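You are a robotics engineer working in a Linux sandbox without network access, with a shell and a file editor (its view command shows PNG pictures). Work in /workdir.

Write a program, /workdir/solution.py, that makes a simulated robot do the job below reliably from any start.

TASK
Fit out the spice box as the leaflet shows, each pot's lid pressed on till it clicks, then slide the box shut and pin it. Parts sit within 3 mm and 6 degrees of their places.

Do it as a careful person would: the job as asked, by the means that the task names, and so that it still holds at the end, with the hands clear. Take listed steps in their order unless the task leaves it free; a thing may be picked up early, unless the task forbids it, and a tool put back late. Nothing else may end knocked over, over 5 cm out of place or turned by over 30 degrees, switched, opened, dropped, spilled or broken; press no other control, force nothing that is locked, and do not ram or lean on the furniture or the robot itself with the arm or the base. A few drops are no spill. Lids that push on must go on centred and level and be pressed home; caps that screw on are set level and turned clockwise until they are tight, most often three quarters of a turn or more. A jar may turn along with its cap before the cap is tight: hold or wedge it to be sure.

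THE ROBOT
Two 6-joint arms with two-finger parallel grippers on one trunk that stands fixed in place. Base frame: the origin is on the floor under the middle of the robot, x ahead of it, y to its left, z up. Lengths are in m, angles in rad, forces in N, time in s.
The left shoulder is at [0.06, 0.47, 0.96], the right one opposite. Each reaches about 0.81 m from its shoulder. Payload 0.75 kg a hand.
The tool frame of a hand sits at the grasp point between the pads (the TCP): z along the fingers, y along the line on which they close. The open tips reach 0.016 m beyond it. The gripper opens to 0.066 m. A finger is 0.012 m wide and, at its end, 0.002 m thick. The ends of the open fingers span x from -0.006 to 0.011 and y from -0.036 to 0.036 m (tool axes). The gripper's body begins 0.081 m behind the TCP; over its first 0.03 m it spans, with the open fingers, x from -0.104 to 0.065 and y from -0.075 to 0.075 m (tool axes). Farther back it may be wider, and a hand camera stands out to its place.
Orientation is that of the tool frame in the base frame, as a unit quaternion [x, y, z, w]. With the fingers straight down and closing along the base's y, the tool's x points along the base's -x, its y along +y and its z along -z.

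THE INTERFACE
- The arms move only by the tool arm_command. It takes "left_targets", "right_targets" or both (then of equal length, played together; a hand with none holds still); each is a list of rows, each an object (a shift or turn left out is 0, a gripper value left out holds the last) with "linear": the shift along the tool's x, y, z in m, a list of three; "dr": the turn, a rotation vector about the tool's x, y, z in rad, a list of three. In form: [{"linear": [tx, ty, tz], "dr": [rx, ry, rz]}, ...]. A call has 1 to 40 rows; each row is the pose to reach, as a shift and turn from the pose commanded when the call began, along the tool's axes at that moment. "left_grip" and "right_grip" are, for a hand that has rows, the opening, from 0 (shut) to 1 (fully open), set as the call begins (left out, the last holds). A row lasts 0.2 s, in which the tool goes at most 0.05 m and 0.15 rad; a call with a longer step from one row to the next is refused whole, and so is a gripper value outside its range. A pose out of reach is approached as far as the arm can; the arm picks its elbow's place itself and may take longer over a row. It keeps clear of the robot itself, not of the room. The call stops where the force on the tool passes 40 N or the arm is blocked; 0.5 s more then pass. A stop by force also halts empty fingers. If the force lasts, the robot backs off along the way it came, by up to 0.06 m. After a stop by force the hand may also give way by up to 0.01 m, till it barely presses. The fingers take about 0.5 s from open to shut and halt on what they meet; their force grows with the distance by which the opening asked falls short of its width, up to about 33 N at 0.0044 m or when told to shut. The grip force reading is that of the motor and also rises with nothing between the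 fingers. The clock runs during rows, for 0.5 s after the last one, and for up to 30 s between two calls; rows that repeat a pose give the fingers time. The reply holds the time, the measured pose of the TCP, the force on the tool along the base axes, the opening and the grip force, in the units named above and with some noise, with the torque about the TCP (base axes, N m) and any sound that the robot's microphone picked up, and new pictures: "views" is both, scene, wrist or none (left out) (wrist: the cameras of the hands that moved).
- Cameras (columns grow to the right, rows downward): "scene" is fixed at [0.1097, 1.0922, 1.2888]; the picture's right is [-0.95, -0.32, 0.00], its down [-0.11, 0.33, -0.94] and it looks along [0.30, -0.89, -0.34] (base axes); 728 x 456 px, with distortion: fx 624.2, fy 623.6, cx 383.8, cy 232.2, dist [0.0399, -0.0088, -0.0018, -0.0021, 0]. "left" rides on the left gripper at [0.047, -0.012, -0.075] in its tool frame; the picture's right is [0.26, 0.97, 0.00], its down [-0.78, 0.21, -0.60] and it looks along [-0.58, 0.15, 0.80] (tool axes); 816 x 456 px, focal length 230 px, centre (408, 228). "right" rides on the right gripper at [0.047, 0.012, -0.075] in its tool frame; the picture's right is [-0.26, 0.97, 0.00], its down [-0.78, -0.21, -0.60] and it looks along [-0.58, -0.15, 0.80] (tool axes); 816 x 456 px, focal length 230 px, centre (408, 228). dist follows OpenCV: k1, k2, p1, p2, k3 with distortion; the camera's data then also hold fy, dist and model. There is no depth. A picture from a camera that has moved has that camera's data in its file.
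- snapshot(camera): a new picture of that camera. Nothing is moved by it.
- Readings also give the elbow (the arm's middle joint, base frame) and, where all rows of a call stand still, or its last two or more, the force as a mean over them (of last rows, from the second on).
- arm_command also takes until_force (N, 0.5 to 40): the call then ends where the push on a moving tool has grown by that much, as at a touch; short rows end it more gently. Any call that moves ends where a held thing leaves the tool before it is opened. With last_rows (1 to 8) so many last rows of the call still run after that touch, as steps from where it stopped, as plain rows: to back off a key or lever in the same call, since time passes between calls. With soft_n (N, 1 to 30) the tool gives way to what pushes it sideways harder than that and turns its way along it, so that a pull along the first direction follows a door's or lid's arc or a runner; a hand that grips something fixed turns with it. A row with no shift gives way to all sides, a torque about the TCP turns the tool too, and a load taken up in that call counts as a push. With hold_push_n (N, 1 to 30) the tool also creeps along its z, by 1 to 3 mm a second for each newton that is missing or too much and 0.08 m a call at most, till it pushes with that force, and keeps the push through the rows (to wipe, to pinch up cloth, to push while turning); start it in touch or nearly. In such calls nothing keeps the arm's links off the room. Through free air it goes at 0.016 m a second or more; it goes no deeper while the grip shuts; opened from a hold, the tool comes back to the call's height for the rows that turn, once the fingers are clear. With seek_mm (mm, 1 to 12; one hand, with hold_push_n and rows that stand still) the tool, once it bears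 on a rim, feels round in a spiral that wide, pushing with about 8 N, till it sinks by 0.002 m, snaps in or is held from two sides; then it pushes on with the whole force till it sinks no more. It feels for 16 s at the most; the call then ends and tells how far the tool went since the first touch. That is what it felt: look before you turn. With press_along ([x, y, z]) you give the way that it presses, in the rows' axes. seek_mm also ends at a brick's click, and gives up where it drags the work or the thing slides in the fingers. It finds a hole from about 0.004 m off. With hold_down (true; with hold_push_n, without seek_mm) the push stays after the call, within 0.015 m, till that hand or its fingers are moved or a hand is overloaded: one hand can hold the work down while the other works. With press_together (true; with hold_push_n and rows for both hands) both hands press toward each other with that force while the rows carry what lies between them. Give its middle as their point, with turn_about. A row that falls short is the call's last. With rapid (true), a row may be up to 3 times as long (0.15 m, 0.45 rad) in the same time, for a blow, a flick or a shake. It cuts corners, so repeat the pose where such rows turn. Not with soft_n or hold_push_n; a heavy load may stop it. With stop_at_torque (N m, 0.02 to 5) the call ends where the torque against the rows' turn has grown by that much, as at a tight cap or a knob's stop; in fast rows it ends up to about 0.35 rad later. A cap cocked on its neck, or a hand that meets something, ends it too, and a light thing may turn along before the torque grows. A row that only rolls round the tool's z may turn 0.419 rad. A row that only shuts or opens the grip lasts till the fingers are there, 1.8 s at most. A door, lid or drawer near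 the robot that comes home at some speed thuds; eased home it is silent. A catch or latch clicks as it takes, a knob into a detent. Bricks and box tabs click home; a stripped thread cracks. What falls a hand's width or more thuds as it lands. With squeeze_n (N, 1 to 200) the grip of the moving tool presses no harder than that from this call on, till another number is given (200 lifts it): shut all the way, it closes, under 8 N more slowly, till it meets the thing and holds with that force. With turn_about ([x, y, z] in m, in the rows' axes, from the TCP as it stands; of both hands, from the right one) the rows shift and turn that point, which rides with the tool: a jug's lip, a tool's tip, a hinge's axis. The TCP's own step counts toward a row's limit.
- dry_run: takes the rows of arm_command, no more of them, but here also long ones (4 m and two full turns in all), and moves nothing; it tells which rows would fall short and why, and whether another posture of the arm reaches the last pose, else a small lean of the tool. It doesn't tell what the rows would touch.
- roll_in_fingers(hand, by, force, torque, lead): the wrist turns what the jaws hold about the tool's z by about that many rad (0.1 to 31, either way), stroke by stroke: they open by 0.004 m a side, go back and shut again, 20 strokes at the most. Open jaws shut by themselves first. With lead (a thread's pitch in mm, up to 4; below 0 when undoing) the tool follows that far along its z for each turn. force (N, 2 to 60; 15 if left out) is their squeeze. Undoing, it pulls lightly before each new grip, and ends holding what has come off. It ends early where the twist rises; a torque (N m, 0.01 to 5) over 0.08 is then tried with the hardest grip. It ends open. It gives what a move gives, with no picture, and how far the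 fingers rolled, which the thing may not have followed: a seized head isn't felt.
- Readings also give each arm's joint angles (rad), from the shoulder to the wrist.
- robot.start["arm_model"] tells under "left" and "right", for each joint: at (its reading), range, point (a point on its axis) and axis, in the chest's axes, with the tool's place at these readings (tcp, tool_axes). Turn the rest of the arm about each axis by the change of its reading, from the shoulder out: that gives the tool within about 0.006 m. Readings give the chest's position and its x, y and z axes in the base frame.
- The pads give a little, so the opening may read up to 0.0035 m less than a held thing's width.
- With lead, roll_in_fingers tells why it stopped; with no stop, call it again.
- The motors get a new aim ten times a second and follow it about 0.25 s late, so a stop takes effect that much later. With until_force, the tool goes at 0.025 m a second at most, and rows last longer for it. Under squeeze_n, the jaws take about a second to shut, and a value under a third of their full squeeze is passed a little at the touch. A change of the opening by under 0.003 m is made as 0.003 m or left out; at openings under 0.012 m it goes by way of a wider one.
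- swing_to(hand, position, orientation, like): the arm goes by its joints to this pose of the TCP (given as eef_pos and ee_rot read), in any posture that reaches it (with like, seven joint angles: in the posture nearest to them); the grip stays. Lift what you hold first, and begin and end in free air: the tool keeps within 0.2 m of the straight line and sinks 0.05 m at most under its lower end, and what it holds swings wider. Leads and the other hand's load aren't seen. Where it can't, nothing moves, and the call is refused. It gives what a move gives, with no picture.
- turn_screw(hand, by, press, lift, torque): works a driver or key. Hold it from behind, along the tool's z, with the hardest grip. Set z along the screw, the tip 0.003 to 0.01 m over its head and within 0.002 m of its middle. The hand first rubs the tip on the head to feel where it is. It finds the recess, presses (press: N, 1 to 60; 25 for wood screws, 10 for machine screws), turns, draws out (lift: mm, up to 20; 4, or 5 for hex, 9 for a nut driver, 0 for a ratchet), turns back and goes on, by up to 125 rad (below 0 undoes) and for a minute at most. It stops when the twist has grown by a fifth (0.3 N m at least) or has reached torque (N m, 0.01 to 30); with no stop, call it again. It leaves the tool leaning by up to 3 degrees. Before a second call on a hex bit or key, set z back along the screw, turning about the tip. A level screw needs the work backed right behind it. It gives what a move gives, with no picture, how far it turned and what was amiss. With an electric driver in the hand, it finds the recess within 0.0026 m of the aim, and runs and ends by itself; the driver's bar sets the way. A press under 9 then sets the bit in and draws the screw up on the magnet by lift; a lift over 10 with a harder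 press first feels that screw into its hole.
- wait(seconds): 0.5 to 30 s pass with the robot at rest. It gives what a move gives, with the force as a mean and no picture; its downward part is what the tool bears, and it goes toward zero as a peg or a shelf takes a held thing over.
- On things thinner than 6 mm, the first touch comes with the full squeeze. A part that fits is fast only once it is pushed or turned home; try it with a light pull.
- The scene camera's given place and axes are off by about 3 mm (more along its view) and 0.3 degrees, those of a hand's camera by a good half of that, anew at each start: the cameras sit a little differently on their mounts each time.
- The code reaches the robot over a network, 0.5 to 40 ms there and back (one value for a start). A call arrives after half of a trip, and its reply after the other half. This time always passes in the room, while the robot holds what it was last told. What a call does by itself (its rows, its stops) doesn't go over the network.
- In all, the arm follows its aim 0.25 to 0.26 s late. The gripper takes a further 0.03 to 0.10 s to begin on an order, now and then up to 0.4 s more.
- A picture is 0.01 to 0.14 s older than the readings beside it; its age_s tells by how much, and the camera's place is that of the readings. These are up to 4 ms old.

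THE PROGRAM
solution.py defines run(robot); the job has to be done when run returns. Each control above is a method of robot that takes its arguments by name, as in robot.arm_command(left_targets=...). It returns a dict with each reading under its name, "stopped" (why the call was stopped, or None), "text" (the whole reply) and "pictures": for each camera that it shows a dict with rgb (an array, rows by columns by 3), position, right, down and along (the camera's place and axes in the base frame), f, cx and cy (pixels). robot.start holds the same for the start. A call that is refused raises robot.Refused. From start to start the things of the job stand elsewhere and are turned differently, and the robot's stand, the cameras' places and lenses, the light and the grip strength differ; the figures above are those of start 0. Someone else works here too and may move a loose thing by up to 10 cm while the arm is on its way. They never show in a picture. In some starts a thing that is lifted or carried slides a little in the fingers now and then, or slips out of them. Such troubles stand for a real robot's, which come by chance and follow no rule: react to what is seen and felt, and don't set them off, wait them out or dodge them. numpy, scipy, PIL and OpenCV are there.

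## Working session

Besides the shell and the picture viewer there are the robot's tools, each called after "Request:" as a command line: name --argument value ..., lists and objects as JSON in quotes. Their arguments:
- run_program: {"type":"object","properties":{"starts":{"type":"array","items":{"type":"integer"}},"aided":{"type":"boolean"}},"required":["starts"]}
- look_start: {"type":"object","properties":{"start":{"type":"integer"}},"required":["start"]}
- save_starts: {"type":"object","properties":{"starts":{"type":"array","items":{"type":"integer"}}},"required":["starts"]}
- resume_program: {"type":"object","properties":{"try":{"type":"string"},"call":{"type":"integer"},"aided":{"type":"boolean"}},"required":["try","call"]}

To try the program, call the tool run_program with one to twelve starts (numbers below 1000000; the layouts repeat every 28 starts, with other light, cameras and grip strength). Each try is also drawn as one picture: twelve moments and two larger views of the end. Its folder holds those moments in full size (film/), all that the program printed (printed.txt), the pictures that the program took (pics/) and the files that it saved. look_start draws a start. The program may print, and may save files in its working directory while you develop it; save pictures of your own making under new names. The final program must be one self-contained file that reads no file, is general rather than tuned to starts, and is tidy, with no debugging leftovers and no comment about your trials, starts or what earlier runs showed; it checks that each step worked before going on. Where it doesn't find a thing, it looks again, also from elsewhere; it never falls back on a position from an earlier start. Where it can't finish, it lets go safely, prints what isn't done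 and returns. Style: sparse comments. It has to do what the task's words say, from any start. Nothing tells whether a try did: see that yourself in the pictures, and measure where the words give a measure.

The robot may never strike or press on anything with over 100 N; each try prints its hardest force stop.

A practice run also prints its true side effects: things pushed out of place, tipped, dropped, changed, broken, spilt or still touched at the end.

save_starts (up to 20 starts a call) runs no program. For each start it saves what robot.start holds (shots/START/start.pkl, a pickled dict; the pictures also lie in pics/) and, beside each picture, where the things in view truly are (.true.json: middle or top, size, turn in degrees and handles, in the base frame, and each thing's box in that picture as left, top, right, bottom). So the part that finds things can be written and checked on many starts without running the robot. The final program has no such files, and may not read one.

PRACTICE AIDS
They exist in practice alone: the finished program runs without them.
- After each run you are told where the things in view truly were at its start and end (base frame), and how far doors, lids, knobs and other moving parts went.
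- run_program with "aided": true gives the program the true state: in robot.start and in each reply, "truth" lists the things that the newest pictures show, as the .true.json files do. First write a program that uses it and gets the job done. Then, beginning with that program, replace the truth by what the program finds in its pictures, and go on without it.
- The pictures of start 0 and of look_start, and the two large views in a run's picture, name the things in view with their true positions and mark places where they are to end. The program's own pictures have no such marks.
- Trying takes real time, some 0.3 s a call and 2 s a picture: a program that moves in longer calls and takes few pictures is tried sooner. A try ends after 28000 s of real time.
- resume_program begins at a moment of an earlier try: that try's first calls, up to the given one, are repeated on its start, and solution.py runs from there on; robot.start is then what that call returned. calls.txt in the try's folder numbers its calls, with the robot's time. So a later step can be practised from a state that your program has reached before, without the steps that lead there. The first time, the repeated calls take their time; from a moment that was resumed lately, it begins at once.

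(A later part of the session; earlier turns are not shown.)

```bash
cd /workdir; cat src/30_arm.py src/40_world.py
```

```text
# ---------------------------------------------------------------- arms

DOWN = np.diag([-1.0, 1.0, -1.0])
FLANGE = np.array([[0.0, 0.0, 1.0], [0.0, 1.0, 0.0], [-1.0, 0.0, 0.0]])
MAX_GAP = 0.066
STIFFNESS = np.array([43.0, 265.0, 227.0, 10.4, 37.0, 10.4])
FRICTION = np.array([0.005, 0.0115, 0.008, 0.002, 0.0015, 0.005])
HEAVY = np.array([False, True, True, False, False, False])
SOFT = np.array([False, False, True, False, True, False])


class Trouble(Exception):
    """A step did not work out as planned."""


def pointing(yaw, lean=0.0):
    """Fingers down, leaning towards the heading `yaw`, with the camera behind them."""
    return rot((0, 0, yaw)) @ rot((0, -lean, 0)) @ DOWN


class Arm:
    """One arm. Joint vectors are waist, shoulder, elbow, roll, pitch, spin."""

    def __init__(self, robot, name):
        self.robot, self.name = robot, name
        start = robot.start
        model = start["arm_model"][name]
        points = np.array(model["point"])
        upper = points[3] - points[1]
        self.shoulder = np.array(start["chest position"]) + points[1]
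        self.upper = np.linalg.norm(upper)
        self.fore = np.linalg.norm(points[5] - points[3])
        self.hand = np.linalg.norm(model["tcp"] - points[5])
        self.crook = np.arctan2(np.hypot(*upper[:2]), upper[2]) - model["at"][1]
        self.low, self.high = np.array(model["range"])[[0, 1, 3, 4, 5, 6]].T + [[0.1], [-0.1]]
        self.high[1], self.low[2], self.low[4] = self.high[1] + 0.05, self.crook + 0.3, 0.3
        self.offset = np.zeros(6)
        self.mount = MOUNTS[name]
        self.table_tone = np.array([0.06, -0.22, 5.1])
        self.held = self.hold = self.taken = None
        self.heard, self.fresh = 0, False
        self.read(start)
        self.sent = self.q - self.sag(self.q)
        self.synced = False

    def links(self, q):
        out = heading(q[0])
        slope = q[1] + q[2] - np.pi / 2
        elbow = self.shoulder + self.upper * (np.sin(q[1] + self.crook) * out + np.cos(q[1] + self.crook) * UP)
        wrist = elbow + self.fore * (np.cos(slope) * out - np.sin(slope) * UP)
        return elbow, wrist, rot((0, 0, q[0])) @ rot((0, slope, 0))

    def fk(self, q):
        _, wrist, R = self.links(q)
        R = R @ rot((q[3], 0, 0)) @ rot((0, q[4], 0)) @ rot((q[5], 0, 0)) @ FLANGE
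        return frame(wrist + self.hand * R[:, 2], R)

    def ik(self, T):
        """Joint vectors for one pose or an array of poses."""
        w = T[..., :3, 3] - self.hand * T[..., :3, 2] - self.shoulder
        a, b = self.upper, self.fore
        bend = np.arccos(np.clip(((w * w).sum(-1) - a * a - b * b) / (2 * a * b), -1, 1))
        waist = np.arctan2(w[..., 1], w[..., 0])
        lift = np.arctan2(np.hypot(w[..., 0], w[..., 1]), w[..., 2]) - np.arctan2(b * np.sin(bend), a + b * np.cos(bend))
        x, y, z = np.moveaxis(T[..., :3, :3] @ FLANGE.T, (-2, -1), (0, 1))
        x, y = np.cos(waist) * x + np.sin(waist) * y, np.cos(waist) * y - np.sin(waist) * x
        x, z = np.sin(lift + bend) * x + np.cos(lift + bend) * z, np.sin(lift + bend) * z - np.cos(lift + bend) * x
        return np.stack([waist, lift - self.crook, bend + self.crook, np.arctan2(y[0], -z[0]),
                         np.arccos(np.clip(x[0], -1, 1)), np.arctan2(x[1], x[2])], -1)

    def jacobian(self, q):
        elbow, wrist, R = self.links(q)
        T = self.fk(q)
        axes = np.array([UP, R[:, 1], R[:, 1], R[:, 0], R @ rot((q[3], 0, 0))[:, 1], T[:3, 2]])
        pivots = np.array([self.shoulder, self.shoulder, elbow, wrist, wrist, wrist])
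        return np.vstack([np.cross(axes, T[:3, 3] - pivots).T, axes.T])

    def margin(self, q):
        """How far the joints stay from their limits (rad); those that only keep the arm from straightening count less once passed."""
        margins = np.minimum(np.minimum(q, q - self.offset) - self.low, self.high - np.maximum(q, q - self.offset))
        return np.maximum(margins, np.where(SOFT & (q < 1), 0.3 * margins, margins)).min(-1)

    def room(self, T):
        return self.margin(self.ik(T))

    def strain(self, T):
        """A cost for working at this pose and coming to it from above; infinite out of reach."""
        room = np.minimum(self.room(T), self.room(T + np.outer(np.r_[UP, 0], (0, 0, 0, 0.07))))
        q = self.ik(T)
        cost = 3 * np.maximum(0.4 - room, 0) + 30 * np.maximum(-room, 0) + 0.05 * np.abs(q[..., 5]) + 0.1 * np.abs(q[..., 3])
        return np.where(room > -0.035, cost, np.inf)

    def sag(self, q):
        elbow, wrist, _ = self.links(q)
        out = heading(q[0])
        return np.array([0, 0.041 * (wrist - self.shoulder) @ out, 0.033 * (wrist - elbow) @ out, 0, 0, 0])

    def read(self, reply):
        name = self.name
        self.q = self.ik(frame(reply[name + "_eef_pos"], Rotation.from_quat(reply[name + "_ee_rot"]).as_matrix()))
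        self.gap = reply[name + "_finger_gap"]
        self.reply = reply

    def call(self, control, **arguments):
        try:
            self.read(getattr(self.robot, control)(**arguments))
        except self.robot.Refused as refusal:
            self.synced = False
            raise Trouble(f"the {self.name} arm refused a move: {refusal}") from None
        self.heard += sum(self.reply["text"].count(sound) for sound in ("click", "snap"))

    @property
    def emptied(self):
        return self.held is not None and self.gap < 0.3 * self.hold.width

    @property
    def pose(self):
        return self.fk(self.q + self.offset)

    def sync(self):
        """Give the arm an absolute command, so that the commanded pose is known again."""
        aim = self.q - self.sag(self.q)
        T = self.fk(aim)
        self.call("swing_to", hand=self.name, position=T[:3, 3].tolist(), like=list(self.reply[self.name + "_joint angles"]),
                  orientation=Rotation.from_matrix(T[:3, :3]).as_quat().tolist())
        self.sent, self.synced = aim, True

    def send(self, aims, gap=None, **options):
        """Command a list of joint vectors, one a row."""
        if not self.synced:
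            self.sync()
        if gap is not None:
            options[self.name + "_grip"] = float(np.clip(gap / MAX_GAP, 0, 1))
        for first in range(0, len(aims), 40):
            base = inv(self.fk(self.sent))
            steps = [twist(base @ self.fk(q)) for q in aims[first:first + 40]]
            rows = [{"linear": d[:3].tolist(), "dr": d[3:].tolist()} for d in steps]
            self.call("arm_command", **{self.name + "_targets": rows}, **options)
            self.sent = aims[first:first + 40][-1]
            if self.reply["stopped"] or "out of reach" in self.reply["text"]:
                self.sent, self.synced = self.q - self.sag(self.q), False
                raise Trouble(f"the {self.name} arm was stopped: {self.reply['stopped'] or 'out of reach'}")
            if self.emptied:
                raise Trouble(f"the {self.held.name} slipped out")

    def grip(self, gap, rows=4, squeeze=200):
        self.send([self.sent] * rows, gap, squeeze_n=squeeze)

    def look(self, gap=None):
        self.send([self.sent] * (1 if gap is None else 5), gap, views="wrist")
        return View(self, self.reply["pictures"][self.name]["rgb"])

    def route(self, A, B, step=0.03):
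        """Joint vectors from pose A to pose B, turning about the vertical; None where there is no way."""
        turn = wrap(np.arctan2(B[1, 1], B[0, 1]) - np.arctan2(A[1, 1], A[0, 1]))
        wrists = [T[:3, 3] - self.hand * T[:3, 2] for T in (A, B)]
        for turn in (turn, turn - np.copysign(2 * np.pi, turn)):
            tip = rotvec(A[:3, :3].T @ rot((0, 0, -turn)) @ B[:3, :3])
            length = np.linalg.norm(wrists[1] - wrists[0]) + self.hand * np.linalg.norm(tip)
            length += abs(turn) * self.hand * max(np.hypot(*A[:2, 2]), np.hypot(*B[:2, 2]))
            n = int(np.ceil(1.45 * max(length / step, (abs(turn) + np.linalg.norm(tip)) / 0.115))) + 1
            path = [self.ik(A)]
            for t in np.arange(1, n + 1) / n:
                t = t * t * (3 - 2 * t)
                R = rot((0, 0, t * turn)) @ A[:3, :3] @ rot(t * tip)
                p = (1 - t) * wrists[0] + t * wrists[1] + self.hand * R[:, 2]
                p[2] = (1 - t) * A[2, 3] + t * B[2, 3]
                q = self.ik(frame(p, R))
                if np.abs(q - path[-1]).max() > 0.4 or self.margin(q) < -0.07 or q[2] < self.crook + 0.1:
                    break
                path.append(q)
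            else:
                return path[1:]
        return None

    def follow(self, path, gap=None):
        """Run along true joint vectors, leading each joint by its sag and its friction."""
        lead = self.sent - self.q + self.sag(self.q)
        aims, last = [], self.q
        for q in path:
            q = q - self.offset
            moving = np.abs(q - last) > 0.003
            lead = np.where(moving, np.sign(q - last) * FRICTION, np.clip(lead, -FRICTION, FRICTION))
            last = np.where(moving, q, last)
            aims.append(q - self.sag(q) + lead)
        self.send(self.paced(aims), gap)

    def paced(self, aims):
        out, last = [], self.sent
        for q in aims:
            d = twist(inv(self.fk(last)) @ self.fk(q))
            n = int(1 + max(np.linalg.norm(d[:3]) / 0.045, np.linalg.norm(d[3:]) / 0.14))
            out += [last + (q - last) * k / n for k in range(1, n + 1)]
            last = q
        return out

    def move(self, T, gap=None, step=0.01):
        path = self.route(self.pose, T, step)
        if path is None:
            raise Trouble(f"no way for the {self.name} arm")
        self.follow(path, gap)

    def rise(self, height):
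        """Go straight up, leaning the hand where the arm can't do so otherwise."""
        p, R = self.pose[:3, 3] + height * UP, self.pose[:3, :3]
        across = unit(np.cross(p - self.shoulder, UP))
        goals = [frame(p, rot(lean * across) @ R) for lean in (0, 0.15, -0.15, 0.3, -0.3, 0.5)]
        self.move(next((T for T in goals if self.route(self.pose, T)), goals[0]), step=0.012)

    def error(self, T):
        now = self.pose
        return np.r_[T[:3, 3] - now[:3, 3], rotvec(T[:3, :3] @ now[:3, :3].T)]

    def trim(self, T, side=0.7 * MM, height=1.5 * MM, turn=0.8 * DEG, point=(0, 0, 0)):
        """Work the hand on to a nearby pose against the joints' friction, measured at a point of the tool frame."""
        scale = np.array([side, side, height, 1.5 * turn, 1.5 * turn, turn])
        weigh = np.eye(6)
        weigh[:3, 3:] = np.cross(np.eye(3), T[:3, :3] @ point).T
        weigh, effort = weigh / scale[:, None], 0
        for _ in range(4):
            e = weigh @ self.error(T)
            effort = effort + self.error(T)[:3]
            if np.abs(e).max() < 1 or np.linalg.norm(effort) > 0.015:
                break
            J = weigh @ self.jacobian(self.q + self.offset)
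            step = np.zeros(6)
            step[~HEAVY] = np.linalg.lstsq(J[:, ~HEAVY], e, rcond=None)[0]
            if np.abs(e - J @ step).max() > 0.85:
                step = np.linalg.solve(J, e)
            lead = self.sent - self.q + self.sag(self.q)
            slack = np.maximum(0.85 * FRICTION - np.sign(step) * lead, 0)
            step = np.where(np.abs(step) > np.where(HEAVY, 0.0015, 0.0007), step + np.sign(step) * slack, 0)
            self.send(self.paced([self.sent + step * 0.7, self.sent + step]))

    def push(self, T, force, rows=4):
        """Lean on something with a force (base axes), as if the hand stood at the pose T."""
        q = self.ik(T)
        give = self.jacobian(q)[:3].T @ force / STIFFNESS
        aim = q - self.offset - self.sag(q) + give + np.clip(3 * give, -FRICTION, FRICTION)
        self.send(self.paced([self.sent + (aim - self.sent) * k / rows for k in range(1, rows + 1)]))
# ---------------------------------------------------------------- what is where

STAND_HALF, STAND_SLOPE, STAND_SIZE = 0.21, 0.51, (0.2, 0.27)
TURNS = np.array([upright(0, 0, 0, k * np.pi / 12) for k in range(24)])
PUSHES = [frame(np.array(d) * MM) for d in spots(range(-16, 17, 4), (0,), 0) + spots((-4, 0, 4), (-4, 4), 0) + spots((0,), (-8, 8), 0)]
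STRAYS = {"sliding lid": spots(range(0, 40, 4), (0,), 0), "pot": spots((0, -3.5, 3.5), (0, -3.5, 3.5), 0)}


def spread(*sigmas):
    return np.diag(np.square(sigmas, dtype=float))


class Thing:
    """A part. It lies at a `place`, or else a `holder` (another part or a hand) has it at the pose `local`.

    `rest` is how it lies on the table, unless it is `perched` after a fall; once `joined` to the box it stays there.
    `in_hand` and `in_box` are the shapes to measure it by in those places.
    """

    def __init__(self, name, shape, rest=np.eye(4), turns=0, sides=1, least=0.55, in_hand=None, in_box=None):
        self.name, self.shape, self.rest, self.turns, self.sides = name, shape, rest, turns, sides
        self.in_hand, self.in_box = in_hand or shape, in_box or shape
        self.kind = " ".join(word for word in name.split() if word not in (*COLOURS, "lower", "upper"))
        self.place = self.holder = self.local = self.index = self.last = self.home = None
        self.trust, self.least, self.perched, self.joined = 0, least, False, False

    @property
    def known(self):
        return self.holder.known if isinstance(self.holder, Thing) else self.holder is not None or self.place is not None

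    @property
    def pose(self):
        if self.holder is not None:
            return self.holder.pose @ self.local
        if self.place is None:
            raise Trouble(f"the {self.name} is out of sight")
        return self.place

    def settled(self, T):
        """The pose on the table that is nearest to T."""
        base = T @ inv(self.rest)
        return upright(*base[:2, 3], TABLE, yaw_of(base) * bool(self.turns)) @ self.rest

    def put_in(self, holder, local):
        self.holder, self.local, self.place, self.perched = holder, local, None, False

    def lose(self):
        self.last = self.pose if self.known else self.last
        self.holder = self.place = None

    def points(self, pose=None):
        return apply(self.pose if pose is None else pose, self.shape.points)


class World:
    """A Kalman filter over the arms' joint errors and the places of the things on the table."""

    def __init__(self, arms, things):
        self.arms, self.things = arms, things
        self.stand, self.corner = upright(0.6, -0.1, TABLE), np.array([0.4, -0.4])
        for k, arm in enumerate(arms):
            arm.index, arm.seen_at = slice(6 * k, 6 * k + 6), arm.q
        for k, thing in enumerate(things):
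            thing.index = slice(12 + 6 * k, 18 + 6 * k)
        self.cov = np.zeros((12 + 6 * len(things),) * 2)
        for arm in arms:
            self.doubt(arm, 0.006, 0.055)

    def doubt(self, arm, shift, turn):
        undo = np.linalg.inv(arm.jacobian(arm.q))
        self.cov[arm.index, arm.index] += undo @ spread(*[shift] * 3, *[turn] * 3) @ undo.T + shift ** 2 * np.eye(6)

    def freedom(self, thing, shift, turn):
< truncated lines 314-406 >
...]
        C = apply(back, grid)
        heat = lookup(view.colour(colour), project(C)) * view.shows(C) * (np.linalg.norm(C, axis=2) < 0.5)
        heat[heat > 0.1] *= view.visible(back, grid[heat > 0.1], self.occluders(view, thing), -4 * MM)
        heat = cv2.GaussianBlur(np.float32(heat * (heat > 0.1)), (0, 0), 0.7 * np.sqrt(skin.var(0).sum()) / cell)
        tops = np.argwhere((heat == cv2.dilate(heat, np.ones((7, 7)))) & (heat > 0.025))
        steps = 7 if thing.turns else 13
        offsets = np.array(spots(*[np.arange(-steps, steps + 1) * cell] * 2, 0))
        yaws = np.arange(thing.turns or 1) * 2 * np.pi / (thing.turns or 1)
        found = []
        for top in sorted(map(tuple, tops), key=lambda top: -heat[top])[:5]:
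            for yaw in yaws:
                middle = grid[top] - rot((0, 0, yaw)) @ skin.mean(0)
                X = back @ upright(*middle, yaw) @ rest
                shifts = (offsets @ back[:3, :3].T)[:, None]
                P, T, sure = shape.edges(inv(X)[:3, 3])
                keep = np.flatnonzero(sure)[::1 + sure.sum() // 80]
                C = apply(X, P[keep]) + shifts
                edges, ok = view.edginess(C, T[keep] @ X[:3, :3].T), view.shows(C)
                score = (edges * ok).sum(1) / (ok.sum(1) + 0.3 * len(keep))
                for name, P in shape.skin.items():
                    C = apply(X, P) + shifts
                    score *= np.minimum(0.25 + lookup(view.colour(name), project(C)).mean(1) * 1.5, 1)
                k = score.argmax()
                found.append((score[k], np.r_[(middle + offsets[k])[:2], yaw]))
        best = []
        for score, place in sorted(found, key=lambda entry: -entry[0]):
            if score > 0.15 and all(np.hypot(*(place - other)[:2]) > size / 3 or abs(wrap((place - other)[2])) > 0.6 for other in best):
                best.append(place)
        return [upright(x, y, TABLE, yaw) @ rest for x, y, yaw in best[:6]]

    def attempt(self, view, thing, T):
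        """Fit the thing on the table near a pose; None unless it is convincing."""
        before = thing.place, thing.perched, thing.holder, self.cov.copy()
        self.lay(thing, T, 0.03, 0.09)
        X, G = self.relative(view, thing)
        prior, ray = G @ self.cov @ G.T, X[:3, :3].T @ unit(apply(X, thing.shape.middle))
        bearing = (np.eye(3) - np.outer(ray, ray)) @ np.c_[np.eye(3), np.cross(thing.shape.middle, np.eye(3))]
        prior -= prior @ bearing.T @ np.linalg.solve(bearing @ prior @ bearing.T + 0.004 ** 2 * np.eye(3), bearing @ prior)
        others = self.occluders(view, thing)
        match = view.fit(thing.shape, X, prior + self.misfit(X, thing.shape), others)
        if hasattr(self, "spy"): self.spy(view, thing, match)
        good = (match.seen > 0.6 and match.quality > thing.least and not self.crowded(thing)
                and view.likeness(thing.shape, match.X, others) > 0.5 and self.halo(view, thing, match) < 0.3)
        thing.place, thing.perched, thing.holder, self.cov = before
        return match if good else None

    def search(self, view, thing):
        """Look for a thing on the table anywhere in the picture."""
        def best(poses):
            return max(filter(None, (self.attempt(view, thing, T) for T in poses)), key=lambda match: match.quality, default=None)

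        match = best(self.candidates(view, thing))
        if match is None:
            return False
        base = view.camera @ match.X @ inv(thing.rest)
        other = best(base @ upright(0, 0, 0, 2 * np.pi * k / thing.sides) @ thing.rest for k in range(1, thing.sides))
        match = other if other and other.quality > match.quality else match
        if thing.place is None or thing.perched or not self.expected(view, thing, match):
            self.lay(thing, view.camera @ match.X, 0.03, 0.5)
        self.absorb(view, thing, match)
        return True

    def guess_fall(self, scenes, thing):
        """Evolve random poses below the thing's last one towards those that resemble the scenes (view, other things)."""
        shape, centre, up = thing.shape, frame(thing.shape.middle), thing.rest[2, :3]
        corners, size = shape.points[::1 + len(shape.points) // 30], np.linalg.norm(shape.high - shape.low)

        def rate(poses):
            poses = poses @ inv(centre)
            sunk = np.maximum(TABLE - 2 * MM - placed(poses, corners)[..., 2].min(1), 0)
            tilt = np.arccos(np.clip(poses[:, 2, :3] @ up, -1, 1))
            score = np.mean([view.resemblance(shape, inv(view.camera) @ poses, others) for view, others in scenes], 0)
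            return score * np.exp(-sunk / 0.003 - 0.4 * np.minimum(tilt, 0.4))

        start = thing.last @ centre
        steps = RNG.normal(size=(8000, 6)) * (0.015, 0.015, 0, 0.25, 0.25, 0.5) * RNG.choice((0.3, 1, 3), (8000, 6))
        steps[:, 2] = RNG.uniform(TABLE - start[2, 3], 0.005, 8000)
        poses = moved(np.tile(start, (8000, 1, 1)), steps)
        poses = poses[np.argsort(-rate(poses))[:150]]
        for stride in np.geomspace(0.008, 0.001, 24):
            n = 1200 // len(poses)
            steps = RNG.normal(size=(len(poses), n, 6)) * (RNG.random((len(poses), n, 6)) < 0.6) * np.repeat((stride, 2.5 * stride / size), 3)
            steps[:, 0] = 0
            tried = moved(np.repeat(poses, n, 0), steps.reshape(-1, 6))
            scores = rate(tried).reshape(-1, n)
            best = np.argsort(-scores.max(1))[:max(len(poses) * 7 // 8, 4)]
            poses = tried[best * n + scores.argmax(1)[best]]
        if hasattr(self, "note"): self.note("guess", thing.name, np.round(scores.max(1)[best] * 100))
        T = poses[0] @ inv(centre)
        return max(T @ TURNS, key=lambda T: T[2, :3] @ up) if len(shape.drums) else T

    def trace(self, views, thing):
        """Look in several pictures for a thing that fell from its last known pose, however it came to rest."""
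        near = [t for t in self.things if t.known and np.linalg.norm((t.pose - thing.last)[:2, 3]) < t.shape.radius + 0.15]
        scenes = [(view, [(t.shape, inv(view.camera) @ t.pose) for t in near]) for view in views]
        T, shown = self.guess_fall(scenes, thing), []
        for view, others in scenes:
            match = view.fit(thing.shape, inv(view.camera) @ T, spread(*[2 * MM] * 3, *[0.04] * 3), others)
            if hasattr(self, "note"): self.note("trace", f"q {match.quality:.2f} seen {match.seen:.2f} like {view.likeness(thing.shape, match.X, others):.2f}", twist(T) * 1000)
            if match.seen > 0.2 and match.quality > thing.least and view.likeness(thing.shape, match.X, others) > 0.5:
                shown.append((view, match))
        if len(shown) < 2:
            return False
        self.lay(thing, T, 0.003, 0.06, perched=True)
        thing.trust = 2
        for view, match in shown:
            self.absorb(view, thing, match)
        return True

    def expected(self, view, thing, match):
        X, G = self.relative(view, thing)
        d = twist(inv(X) @ match.X)
        n = 6 if thing.turns else 3
        return d[:n] @ np.linalg.solve((G @ self.cov @ G.T + 4 * self.misfit(X, thing.shape))[:n, :n], d[:n]) < 20

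    def halo(self, view, thing, match):
        """How much of the thing's colour lies just outside its outline."""
        def hull(shape, X):
            return cv2.convexHull(np.int32(np.clip(project(apply(X, shape.points)), -2000, 2000)))

        ring = np.zeros(view.free.shape, np.uint8)
        cv2.polylines(ring, [hull(thing.shape, match.X)], True, 1, 13)
        for shape, X in [(thing.shape, match.X), *self.occluders(view, thing)]:
            if apply(X, shape.points)[:, 2].min() > 0.01:
                cv2.polylines(ring, [hull(shape, X)], True, 0, 5)
                cv2.fillConvexPoly(ring, hull(shape, X), 0)
        ring &= view.free
        return (view.colour(next(iter(thing.shape.skin))) * ring).sum() / (ring.sum() + 1)

    def crowded(self, thing):
        """Whether a larger thing lies at this thing's place on the table."""
        for other in self.things:
            if other.place is not None and other is not thing and not thing.perched and other.shape.radius >= thing.shape.radius:
                P = apply(inv(other.pose), apply(thing.pose, thing.shape.middle))
                if (np.abs(P - other.shape.middle) < (other.shape.high - other.shape.low) / 2).all():
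                    return True
        return False

    def line_score(self, views, P, along):
        """How clearly the pictures show edges through each set of points P (sets, points, 3)."""
        total = count = 0
        for view in views:
            back = inv(view.camera)
            C = apply(back, P)
            ok = view.shows(C) & (np.linalg.norm(C, axis=-1) < 0.5)
            total = total + (view.edginess(C, along @ back[:3, :3].T) * ok).sum(1)
            count = count + ok.sum(1)
        return total / (count + 0.3 * P.shape[1])

    def find_furniture(self, views):
        """The table's near right corner, and the foot of the leaflet's stand."""
        outermost = np.vstack([t.points() for t in self.things if t.known]).min(0)
        for k, first, run in ((0, 0.2, np.arange(-0.45, 0.3, 0.012)), (1, -0.7, np.arange(0.38, 0.62, 0.008))):
            across, along = np.eye(3)[[k, 1 - k]]
            tried = np.arange(first, outermost[k] - 0.004, 0.002)
            P = [np.outer(run - run.mean(), along + slant * across) + run.mean() * along + at * across + TABLE * UP
                 for at in tried for slant in np.linspace(-0.02, 0.02, 7)]
            score = self.line_score(views, np.array(P), along)
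            self.corner[k] = tried[score.argmax() // 7] if score.max() > 0.35 else outermost[k]
        slope = np.array([STAND_SLOPE, 0, 1])
        sheet = np.array(spots((0,), np.linspace(-0.19, 0.19, 12), 0) + [h * slope + (0, y, 0) for h in np.arange(0.01, 0.09, 0.015) for y in (-STAND_HALF, STAND_HALF)])
        along = np.array([(0, 1, 0)] * 12 + [unit(slope)] * 12)
        shifts = np.array(spots(np.arange(0.56, 0.8, 0.004), np.arange(-0.3, 0.1, 0.005), TABLE))
        best = 0
        for yaw in np.arange(-12, 13, 1.5) * DEG:
            R = rot((0, 0, yaw))
            score = self.line_score(views, sheet @ R.T + shifts[:, None], along @ R.T)
            if score.max() > best:
                best, self.stand = score.max(), upright(*shifts[score.argmax()], yaw)
        return best

    def clearance(self, P, ignore=(), sideways=1.0):
        """How near the points come to the stand or to any thing."""
        x, y, z = apply(inv(self.stand), P).T
        gap = np.max([0.89 * (STAND_SLOPE * z - x), np.abs(y) - STAND_HALF, x - STAND_SIZE[0], z - STAND_SIZE[1]], 0).min() - 0.008
        low, high = P.min(0), P.max(0)
        for thing in self.things:
            if thing.known and thing not in ignore:
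                T = thing.pose
                if np.linalg.norm(T[:3, 3] - np.clip(T[:3, 3], low, high)) < thing.shape.radius + 0.08:
                    gap = min(gap, thing.shape.distance(apply(inv(T), P), sideways))
        return gap

    def on_table(self, P):
        """How far sets of points keep from the table's near and right edges."""
        return (P[..., :2] - self.corner).min((-1, -2))

    def observe(self, view, seek=()):
        """Update from one picture; returns the things that it showed. Those to seek are searched for anywhere in it."""
        arm = view.arm
        moved = np.linalg.norm(view.q - arm.seen_at)
        self.cov[arm.index, arm.index] += np.eye(6) * (0.0008 ** 2 + 0.002 ** 2 * moved)
        arm.seen_at, seen = view.q, []
        for thing in self.things:
            share = self.in_view(view, thing) if thing.place is not None else 0
            if share > 0.15 and not self.crowded(thing) and self.track(view, thing):
                thing.trust = min(thing.trust + 1, 3)
            elif thing.holder is not None:
                continue
            elif (share > 0.8 or thing in seek) and self.search(view, thing):
                thing.trust = 1
            else:
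                thing.trust -= int(share > 0.8 or thing.place is not None and self.crowded(thing))
                if thing.trust <= 0:
                    thing.lose()
                continue
            seen.append(thing)
        return seen + [t for t in seek if isinstance(t.holder, Thing) and t.holder in seen and self.locate(view, t)]

    def locate(self, view, thing):
        """Measure where a part sits in its holder."""
        X, others = inv(view.camera) @ thing.pose, self.occluders(view, thing)
        guesses = [X @ frame(np.array(d) * MM) for d in STRAYS.get(thing.kind, [(0, 0, 0)])]
        match = view.scan(thing.in_box, guesses, spread(2.5 * MM, 2.5 * MM, 0.4 * MM, 0.006, 0.006, 0.01 * bool(thing.turns)), others)
        likeness = 0.17 if thing.kind == "pin" else min(view.likeness(thing.in_box, match.X, others), 0.5)
        if hasattr(self, "note"): self.note("locate", thing.name, f"q {match.quality:.2f} seen {match.seen:.2f} like {likeness:.2f}", twist(inv(X) @ match.X) * 1000)
        if match.quality + 0.4 * likeness > 0.69 and match.seen > 0.2:
            thing.local = thing.local @ inv(X) @ match.X
            return True
        return False


def footprint(P, step=0.012):
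    """Points on and within the outline that the points P have from above."""
    hull = cv2.convexHull(np.float32(P[:, :2]))[:, 0]
    hull = np.vstack([hull, hull[:1]])
    way = np.r_[0, np.cumsum(np.linalg.norm(np.diff(hull, axis=0), axis=1))]
    at = np.linspace(0, way[-1], int(way[-1] / step) + 1, endpoint=False)
    rim = np.c_[np.interp(at, way, hull[:, 0]), np.interp(at, way, hull[:, 1]), 0 * at]
    return np.vstack([rim, (rim[::3] + rim.mean(0)) / 2, rim.mean(0)])


def distance_from(outline, P):
    """How far sets of points keep from the outline that some other points have from above."""
    origin, cell = np.array([0.1, -0.85]), 0.002
    free = np.ones((800, 450), np.uint8)
    cv2.fillConvexPoly(free, cv2.convexHull(np.int32(np.rint((outline[:, :2] - origin) / cell))), 0)
    return lookup(cv2.distanceTransform(free, cv2.DIST_L2, 5) * cell, (P[..., :2] - origin) / cell).min(-1)


COLOUR_CELLS = {"red": (-1, 1), "yellow": (1, 1), "green": (-1, -1), "blue": (1, -1)}
PIN_LYING = frame((-0.0225, 0, 0.007), rot((0, np.pi / 2, 0)))


def make_things():
    things = [Thing("box", box_shape(), turns=36, sides=4, least=0.76), Thing("rack", rack_shape(True), turns=36, least=0.7),
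              Thing("sliding lid", cover_shape(), turns=36)]
    things += [Thing(f"{colour} pot", pot_shape(colour), in_box=rim_shape()) for colour in COLOUR_CELLS]
    things += [Thing(f"{colour} pot lid", lid_shape(colour)) for colour in COLOUR_CELLS]
    things += [Thing("pin", pin_shape(), PIN_LYING, turns=24, sides=2, in_hand=pin_shape(4))]
    racked = frame((0, 0, 0.006))
    return things + [Thing(f"{name} divider", divider_shape(name == "lower"), racked, turns=36) for name in ("lower", "upper")]
```

```bash
cd /workdir; sed -n 70,170p src/40_world.py
```

```text
        undo = np.linalg.inv(arm.jacobian(arm.q))
        self.cov[arm.index, arm.index] += undo @ spread(*[shift] * 3, *[turn] * 3) @ undo.T + shift ** 2 * np.eye(6)

    def freedom(self, thing, shift, turn):
        """Covariance of the motions that a thing can make where it lies."""
        C = spread(shift, shift, shift * thing.perched, turn * thing.perched, turn * thing.perched, turn)
        if not thing.turns:
            C[3:, 3:] -= C[3:, 3:] @ np.outer(*[thing.place[:3, 2]] * 2)
        return C

    def loosen(self, thing, shift, turn):
        if thing.place is not None:
            self.cov[thing.index, thing.index] += self.freedom(thing, shift, turn)

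    def lay(self, thing, T, shift, turn, perched=False):
        thing.place, thing.holder, thing.perched = T if perched else thing.settled(T), None, perched
        self.cov[thing.index], self.cov[:, thing.index] = 0, 0
        self.loosen(thing, shift, turn)

    def occluders(self, view, but):
        back = inv(view.camera)
        return [(t.shape, back @ t.pose) for t in self.things if t.known and t is not but]

    def relative(self, view, thing):
        """The thing's pose in the camera frame, and its derivative by the filter's state."""
        T, arm = thing.pose, view.arm
        J = arm.jacobian(view.q + arm.offset)
        G = np.zeros((6, len(self.cov)))
        G[:, arm.index] = -J
        G[:3, arm.index] -= np.cross(J[3:].T, T[:3, 3] - arm.fk(view.q + arm.offset)[:3, 3]).T
        G[:, thing.index] = np.eye(6)
        return inv(view.camera) @ T, np.vstack([T[:3, :3].T @ G[:3], T[:3, :3].T @ G[3:]])

    def misfit(self, X, shape):
        """Covariance of the errors in one picture that don't average out."""
        middle = apply(X, shape.middle)
        far, size = np.linalg.norm(middle), np.linalg.norm(shape.high - shape.low)
        ray, pixel = X[:3, :3].T @ unit(middle), far / FOCAL
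        C = spread(*[0.2 * MM + 0.3 * pixel] * 3, *[0.002 + 0.8 * pixel / size] * 3)
        C[:3, :3] += np.outer(ray, ray) * (far * (0.003 + 0.9 * pixel / size)) ** 2
        return C

    def absorb(self, view, thing, match):
        soften = np.linalg.inv(np.eye(6) + match.info @ self.misfit(match.X, thing.shape))
        info, gone = soften @ match.info, 0
        for _ in range(3):
            X, G = self.relative(view, thing)
            gain = self.cov @ G.T @ np.linalg.inv(np.eye(6) + info @ G @ self.cov @ G.T)
            total = gain @ (soften @ match.pull + info @ (np.dot(G, gone + np.zeros(len(self.cov))) - twist(inv(match.X) @ X)))
            for arm in self.arms:
                arm.offset = arm.offset + (total - gone)[arm.index]
            for other in self.things:
                if other.place is not None:
                    other.place = moved(other.place, (total - gone)[other.index])
            gone = total
        self.cov = self.cov - gain @ info @ G @ self.cov
        self.cov = (self.cov + self.cov.T) / 2

    def in_view(self, view, thing):
        """The share of the thing's edges that this picture should show."""
        X = inv(view.camera) @ thing.pose
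        if np.linalg.norm(X[:3, 3]) > 0.5:
            return 0.0
        P, _, sure = thing.shape.edges(inv(X)[:3, 3])
        return view.visible(X, P[sure], self.occluders(view, thing)).mean()

    def track(self, view, thing):
        """Look for a thing at the place where it should be, or a little beside it if it was pushed."""
        X, G = self.relative(view, thing)
        prior, others = G @ self.cov @ G.T, self.occluders(view, thing)
        if np.sqrt(np.trace(prior[:2, :2])) > 0.035 * np.linalg.norm(X[:3, 3]) + 0.003:
            return self.search(view, thing)
        prior += self.misfit(X, thing.shape)
        match = view.fit(thing.shape, X, prior, others)
        shove = 0, 0
        close = thing.name == "box" and np.linalg.norm(X[:3, 3]) < 0.22
        if match.quality < (0.87 if close else 0.8) and match.seen > (0.24 if close else 0.3):
            own = G[:, thing.index] @ self.freedom(thing, *((0.0015, 0.025) if close else (0.005, 0.05))) @ G[:, thing.index].T
            pushed = view.scan(thing.shape, X @ PUSHES if close else [X], prior + own, others)
            if pushed.quality > max(match.quality + (0.06 if close else 0.1), thing.least):
                match, shove = pushed, (0.007, 0.05)
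        likeness = view.likeness(thing.shape, match.X, others)
        if hasattr(self, "note") and (np.linalg.norm(X[:3, 3]) < 0.17 and (match.quality < 0.7 or likeness < 0.5) or any(shove)): self.note("  track", thing.name, f"q {match.quality:.2f} seen {match.seen:.2f} like {likeness:.2f}", any(shove) and twist(inv(X) @ match.X) * 1000)
        if match.seen > 0.12 and (match.quality > 0.7 or match.quality > 0.5 and likeness > 0.5):
            self.loosen(thing, *shove)
            self.absorb(view, thing, match)
            return True
        return False

    def candidates(self, view, thing):
        """Places on the table at which the picture has roughly the thing's colours and edges."""
        shape, rest, back = thing.shape, thing.rest, inv(view.camera)
        colour, skin = next(iter(shape.skin.items()))
        size, skin = np.linalg.norm(shape.high - shape.low), apply(rest, skin)
        cell = 0.006 if size > 0.1 else 0.0025
        grid = np.stack(np.meshgrid(np.arange(0.26, 0.86, cell), np.arange(-0.66, 0.6, cell),
                                    TABLE + skin[:, 2].mean()), -1)[:, :, 0]
        C = apply(back, grid)
        heat = lookup(view.colour(colour), project(C)) * view.shows(C) * (np.linalg.norm(C, axis=2) < 0.5)
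        heat[heat > 0.1] *= view.visible(back, grid[heat > 0.1], self.occluders(view, thing), -4 * MM)
        heat = cv2.GaussianBlur(np.float32(heat * (heat > 0.1)), (0, 0), 0.7 * np.sqrt(skin.var(0).sum()) / cell)
```

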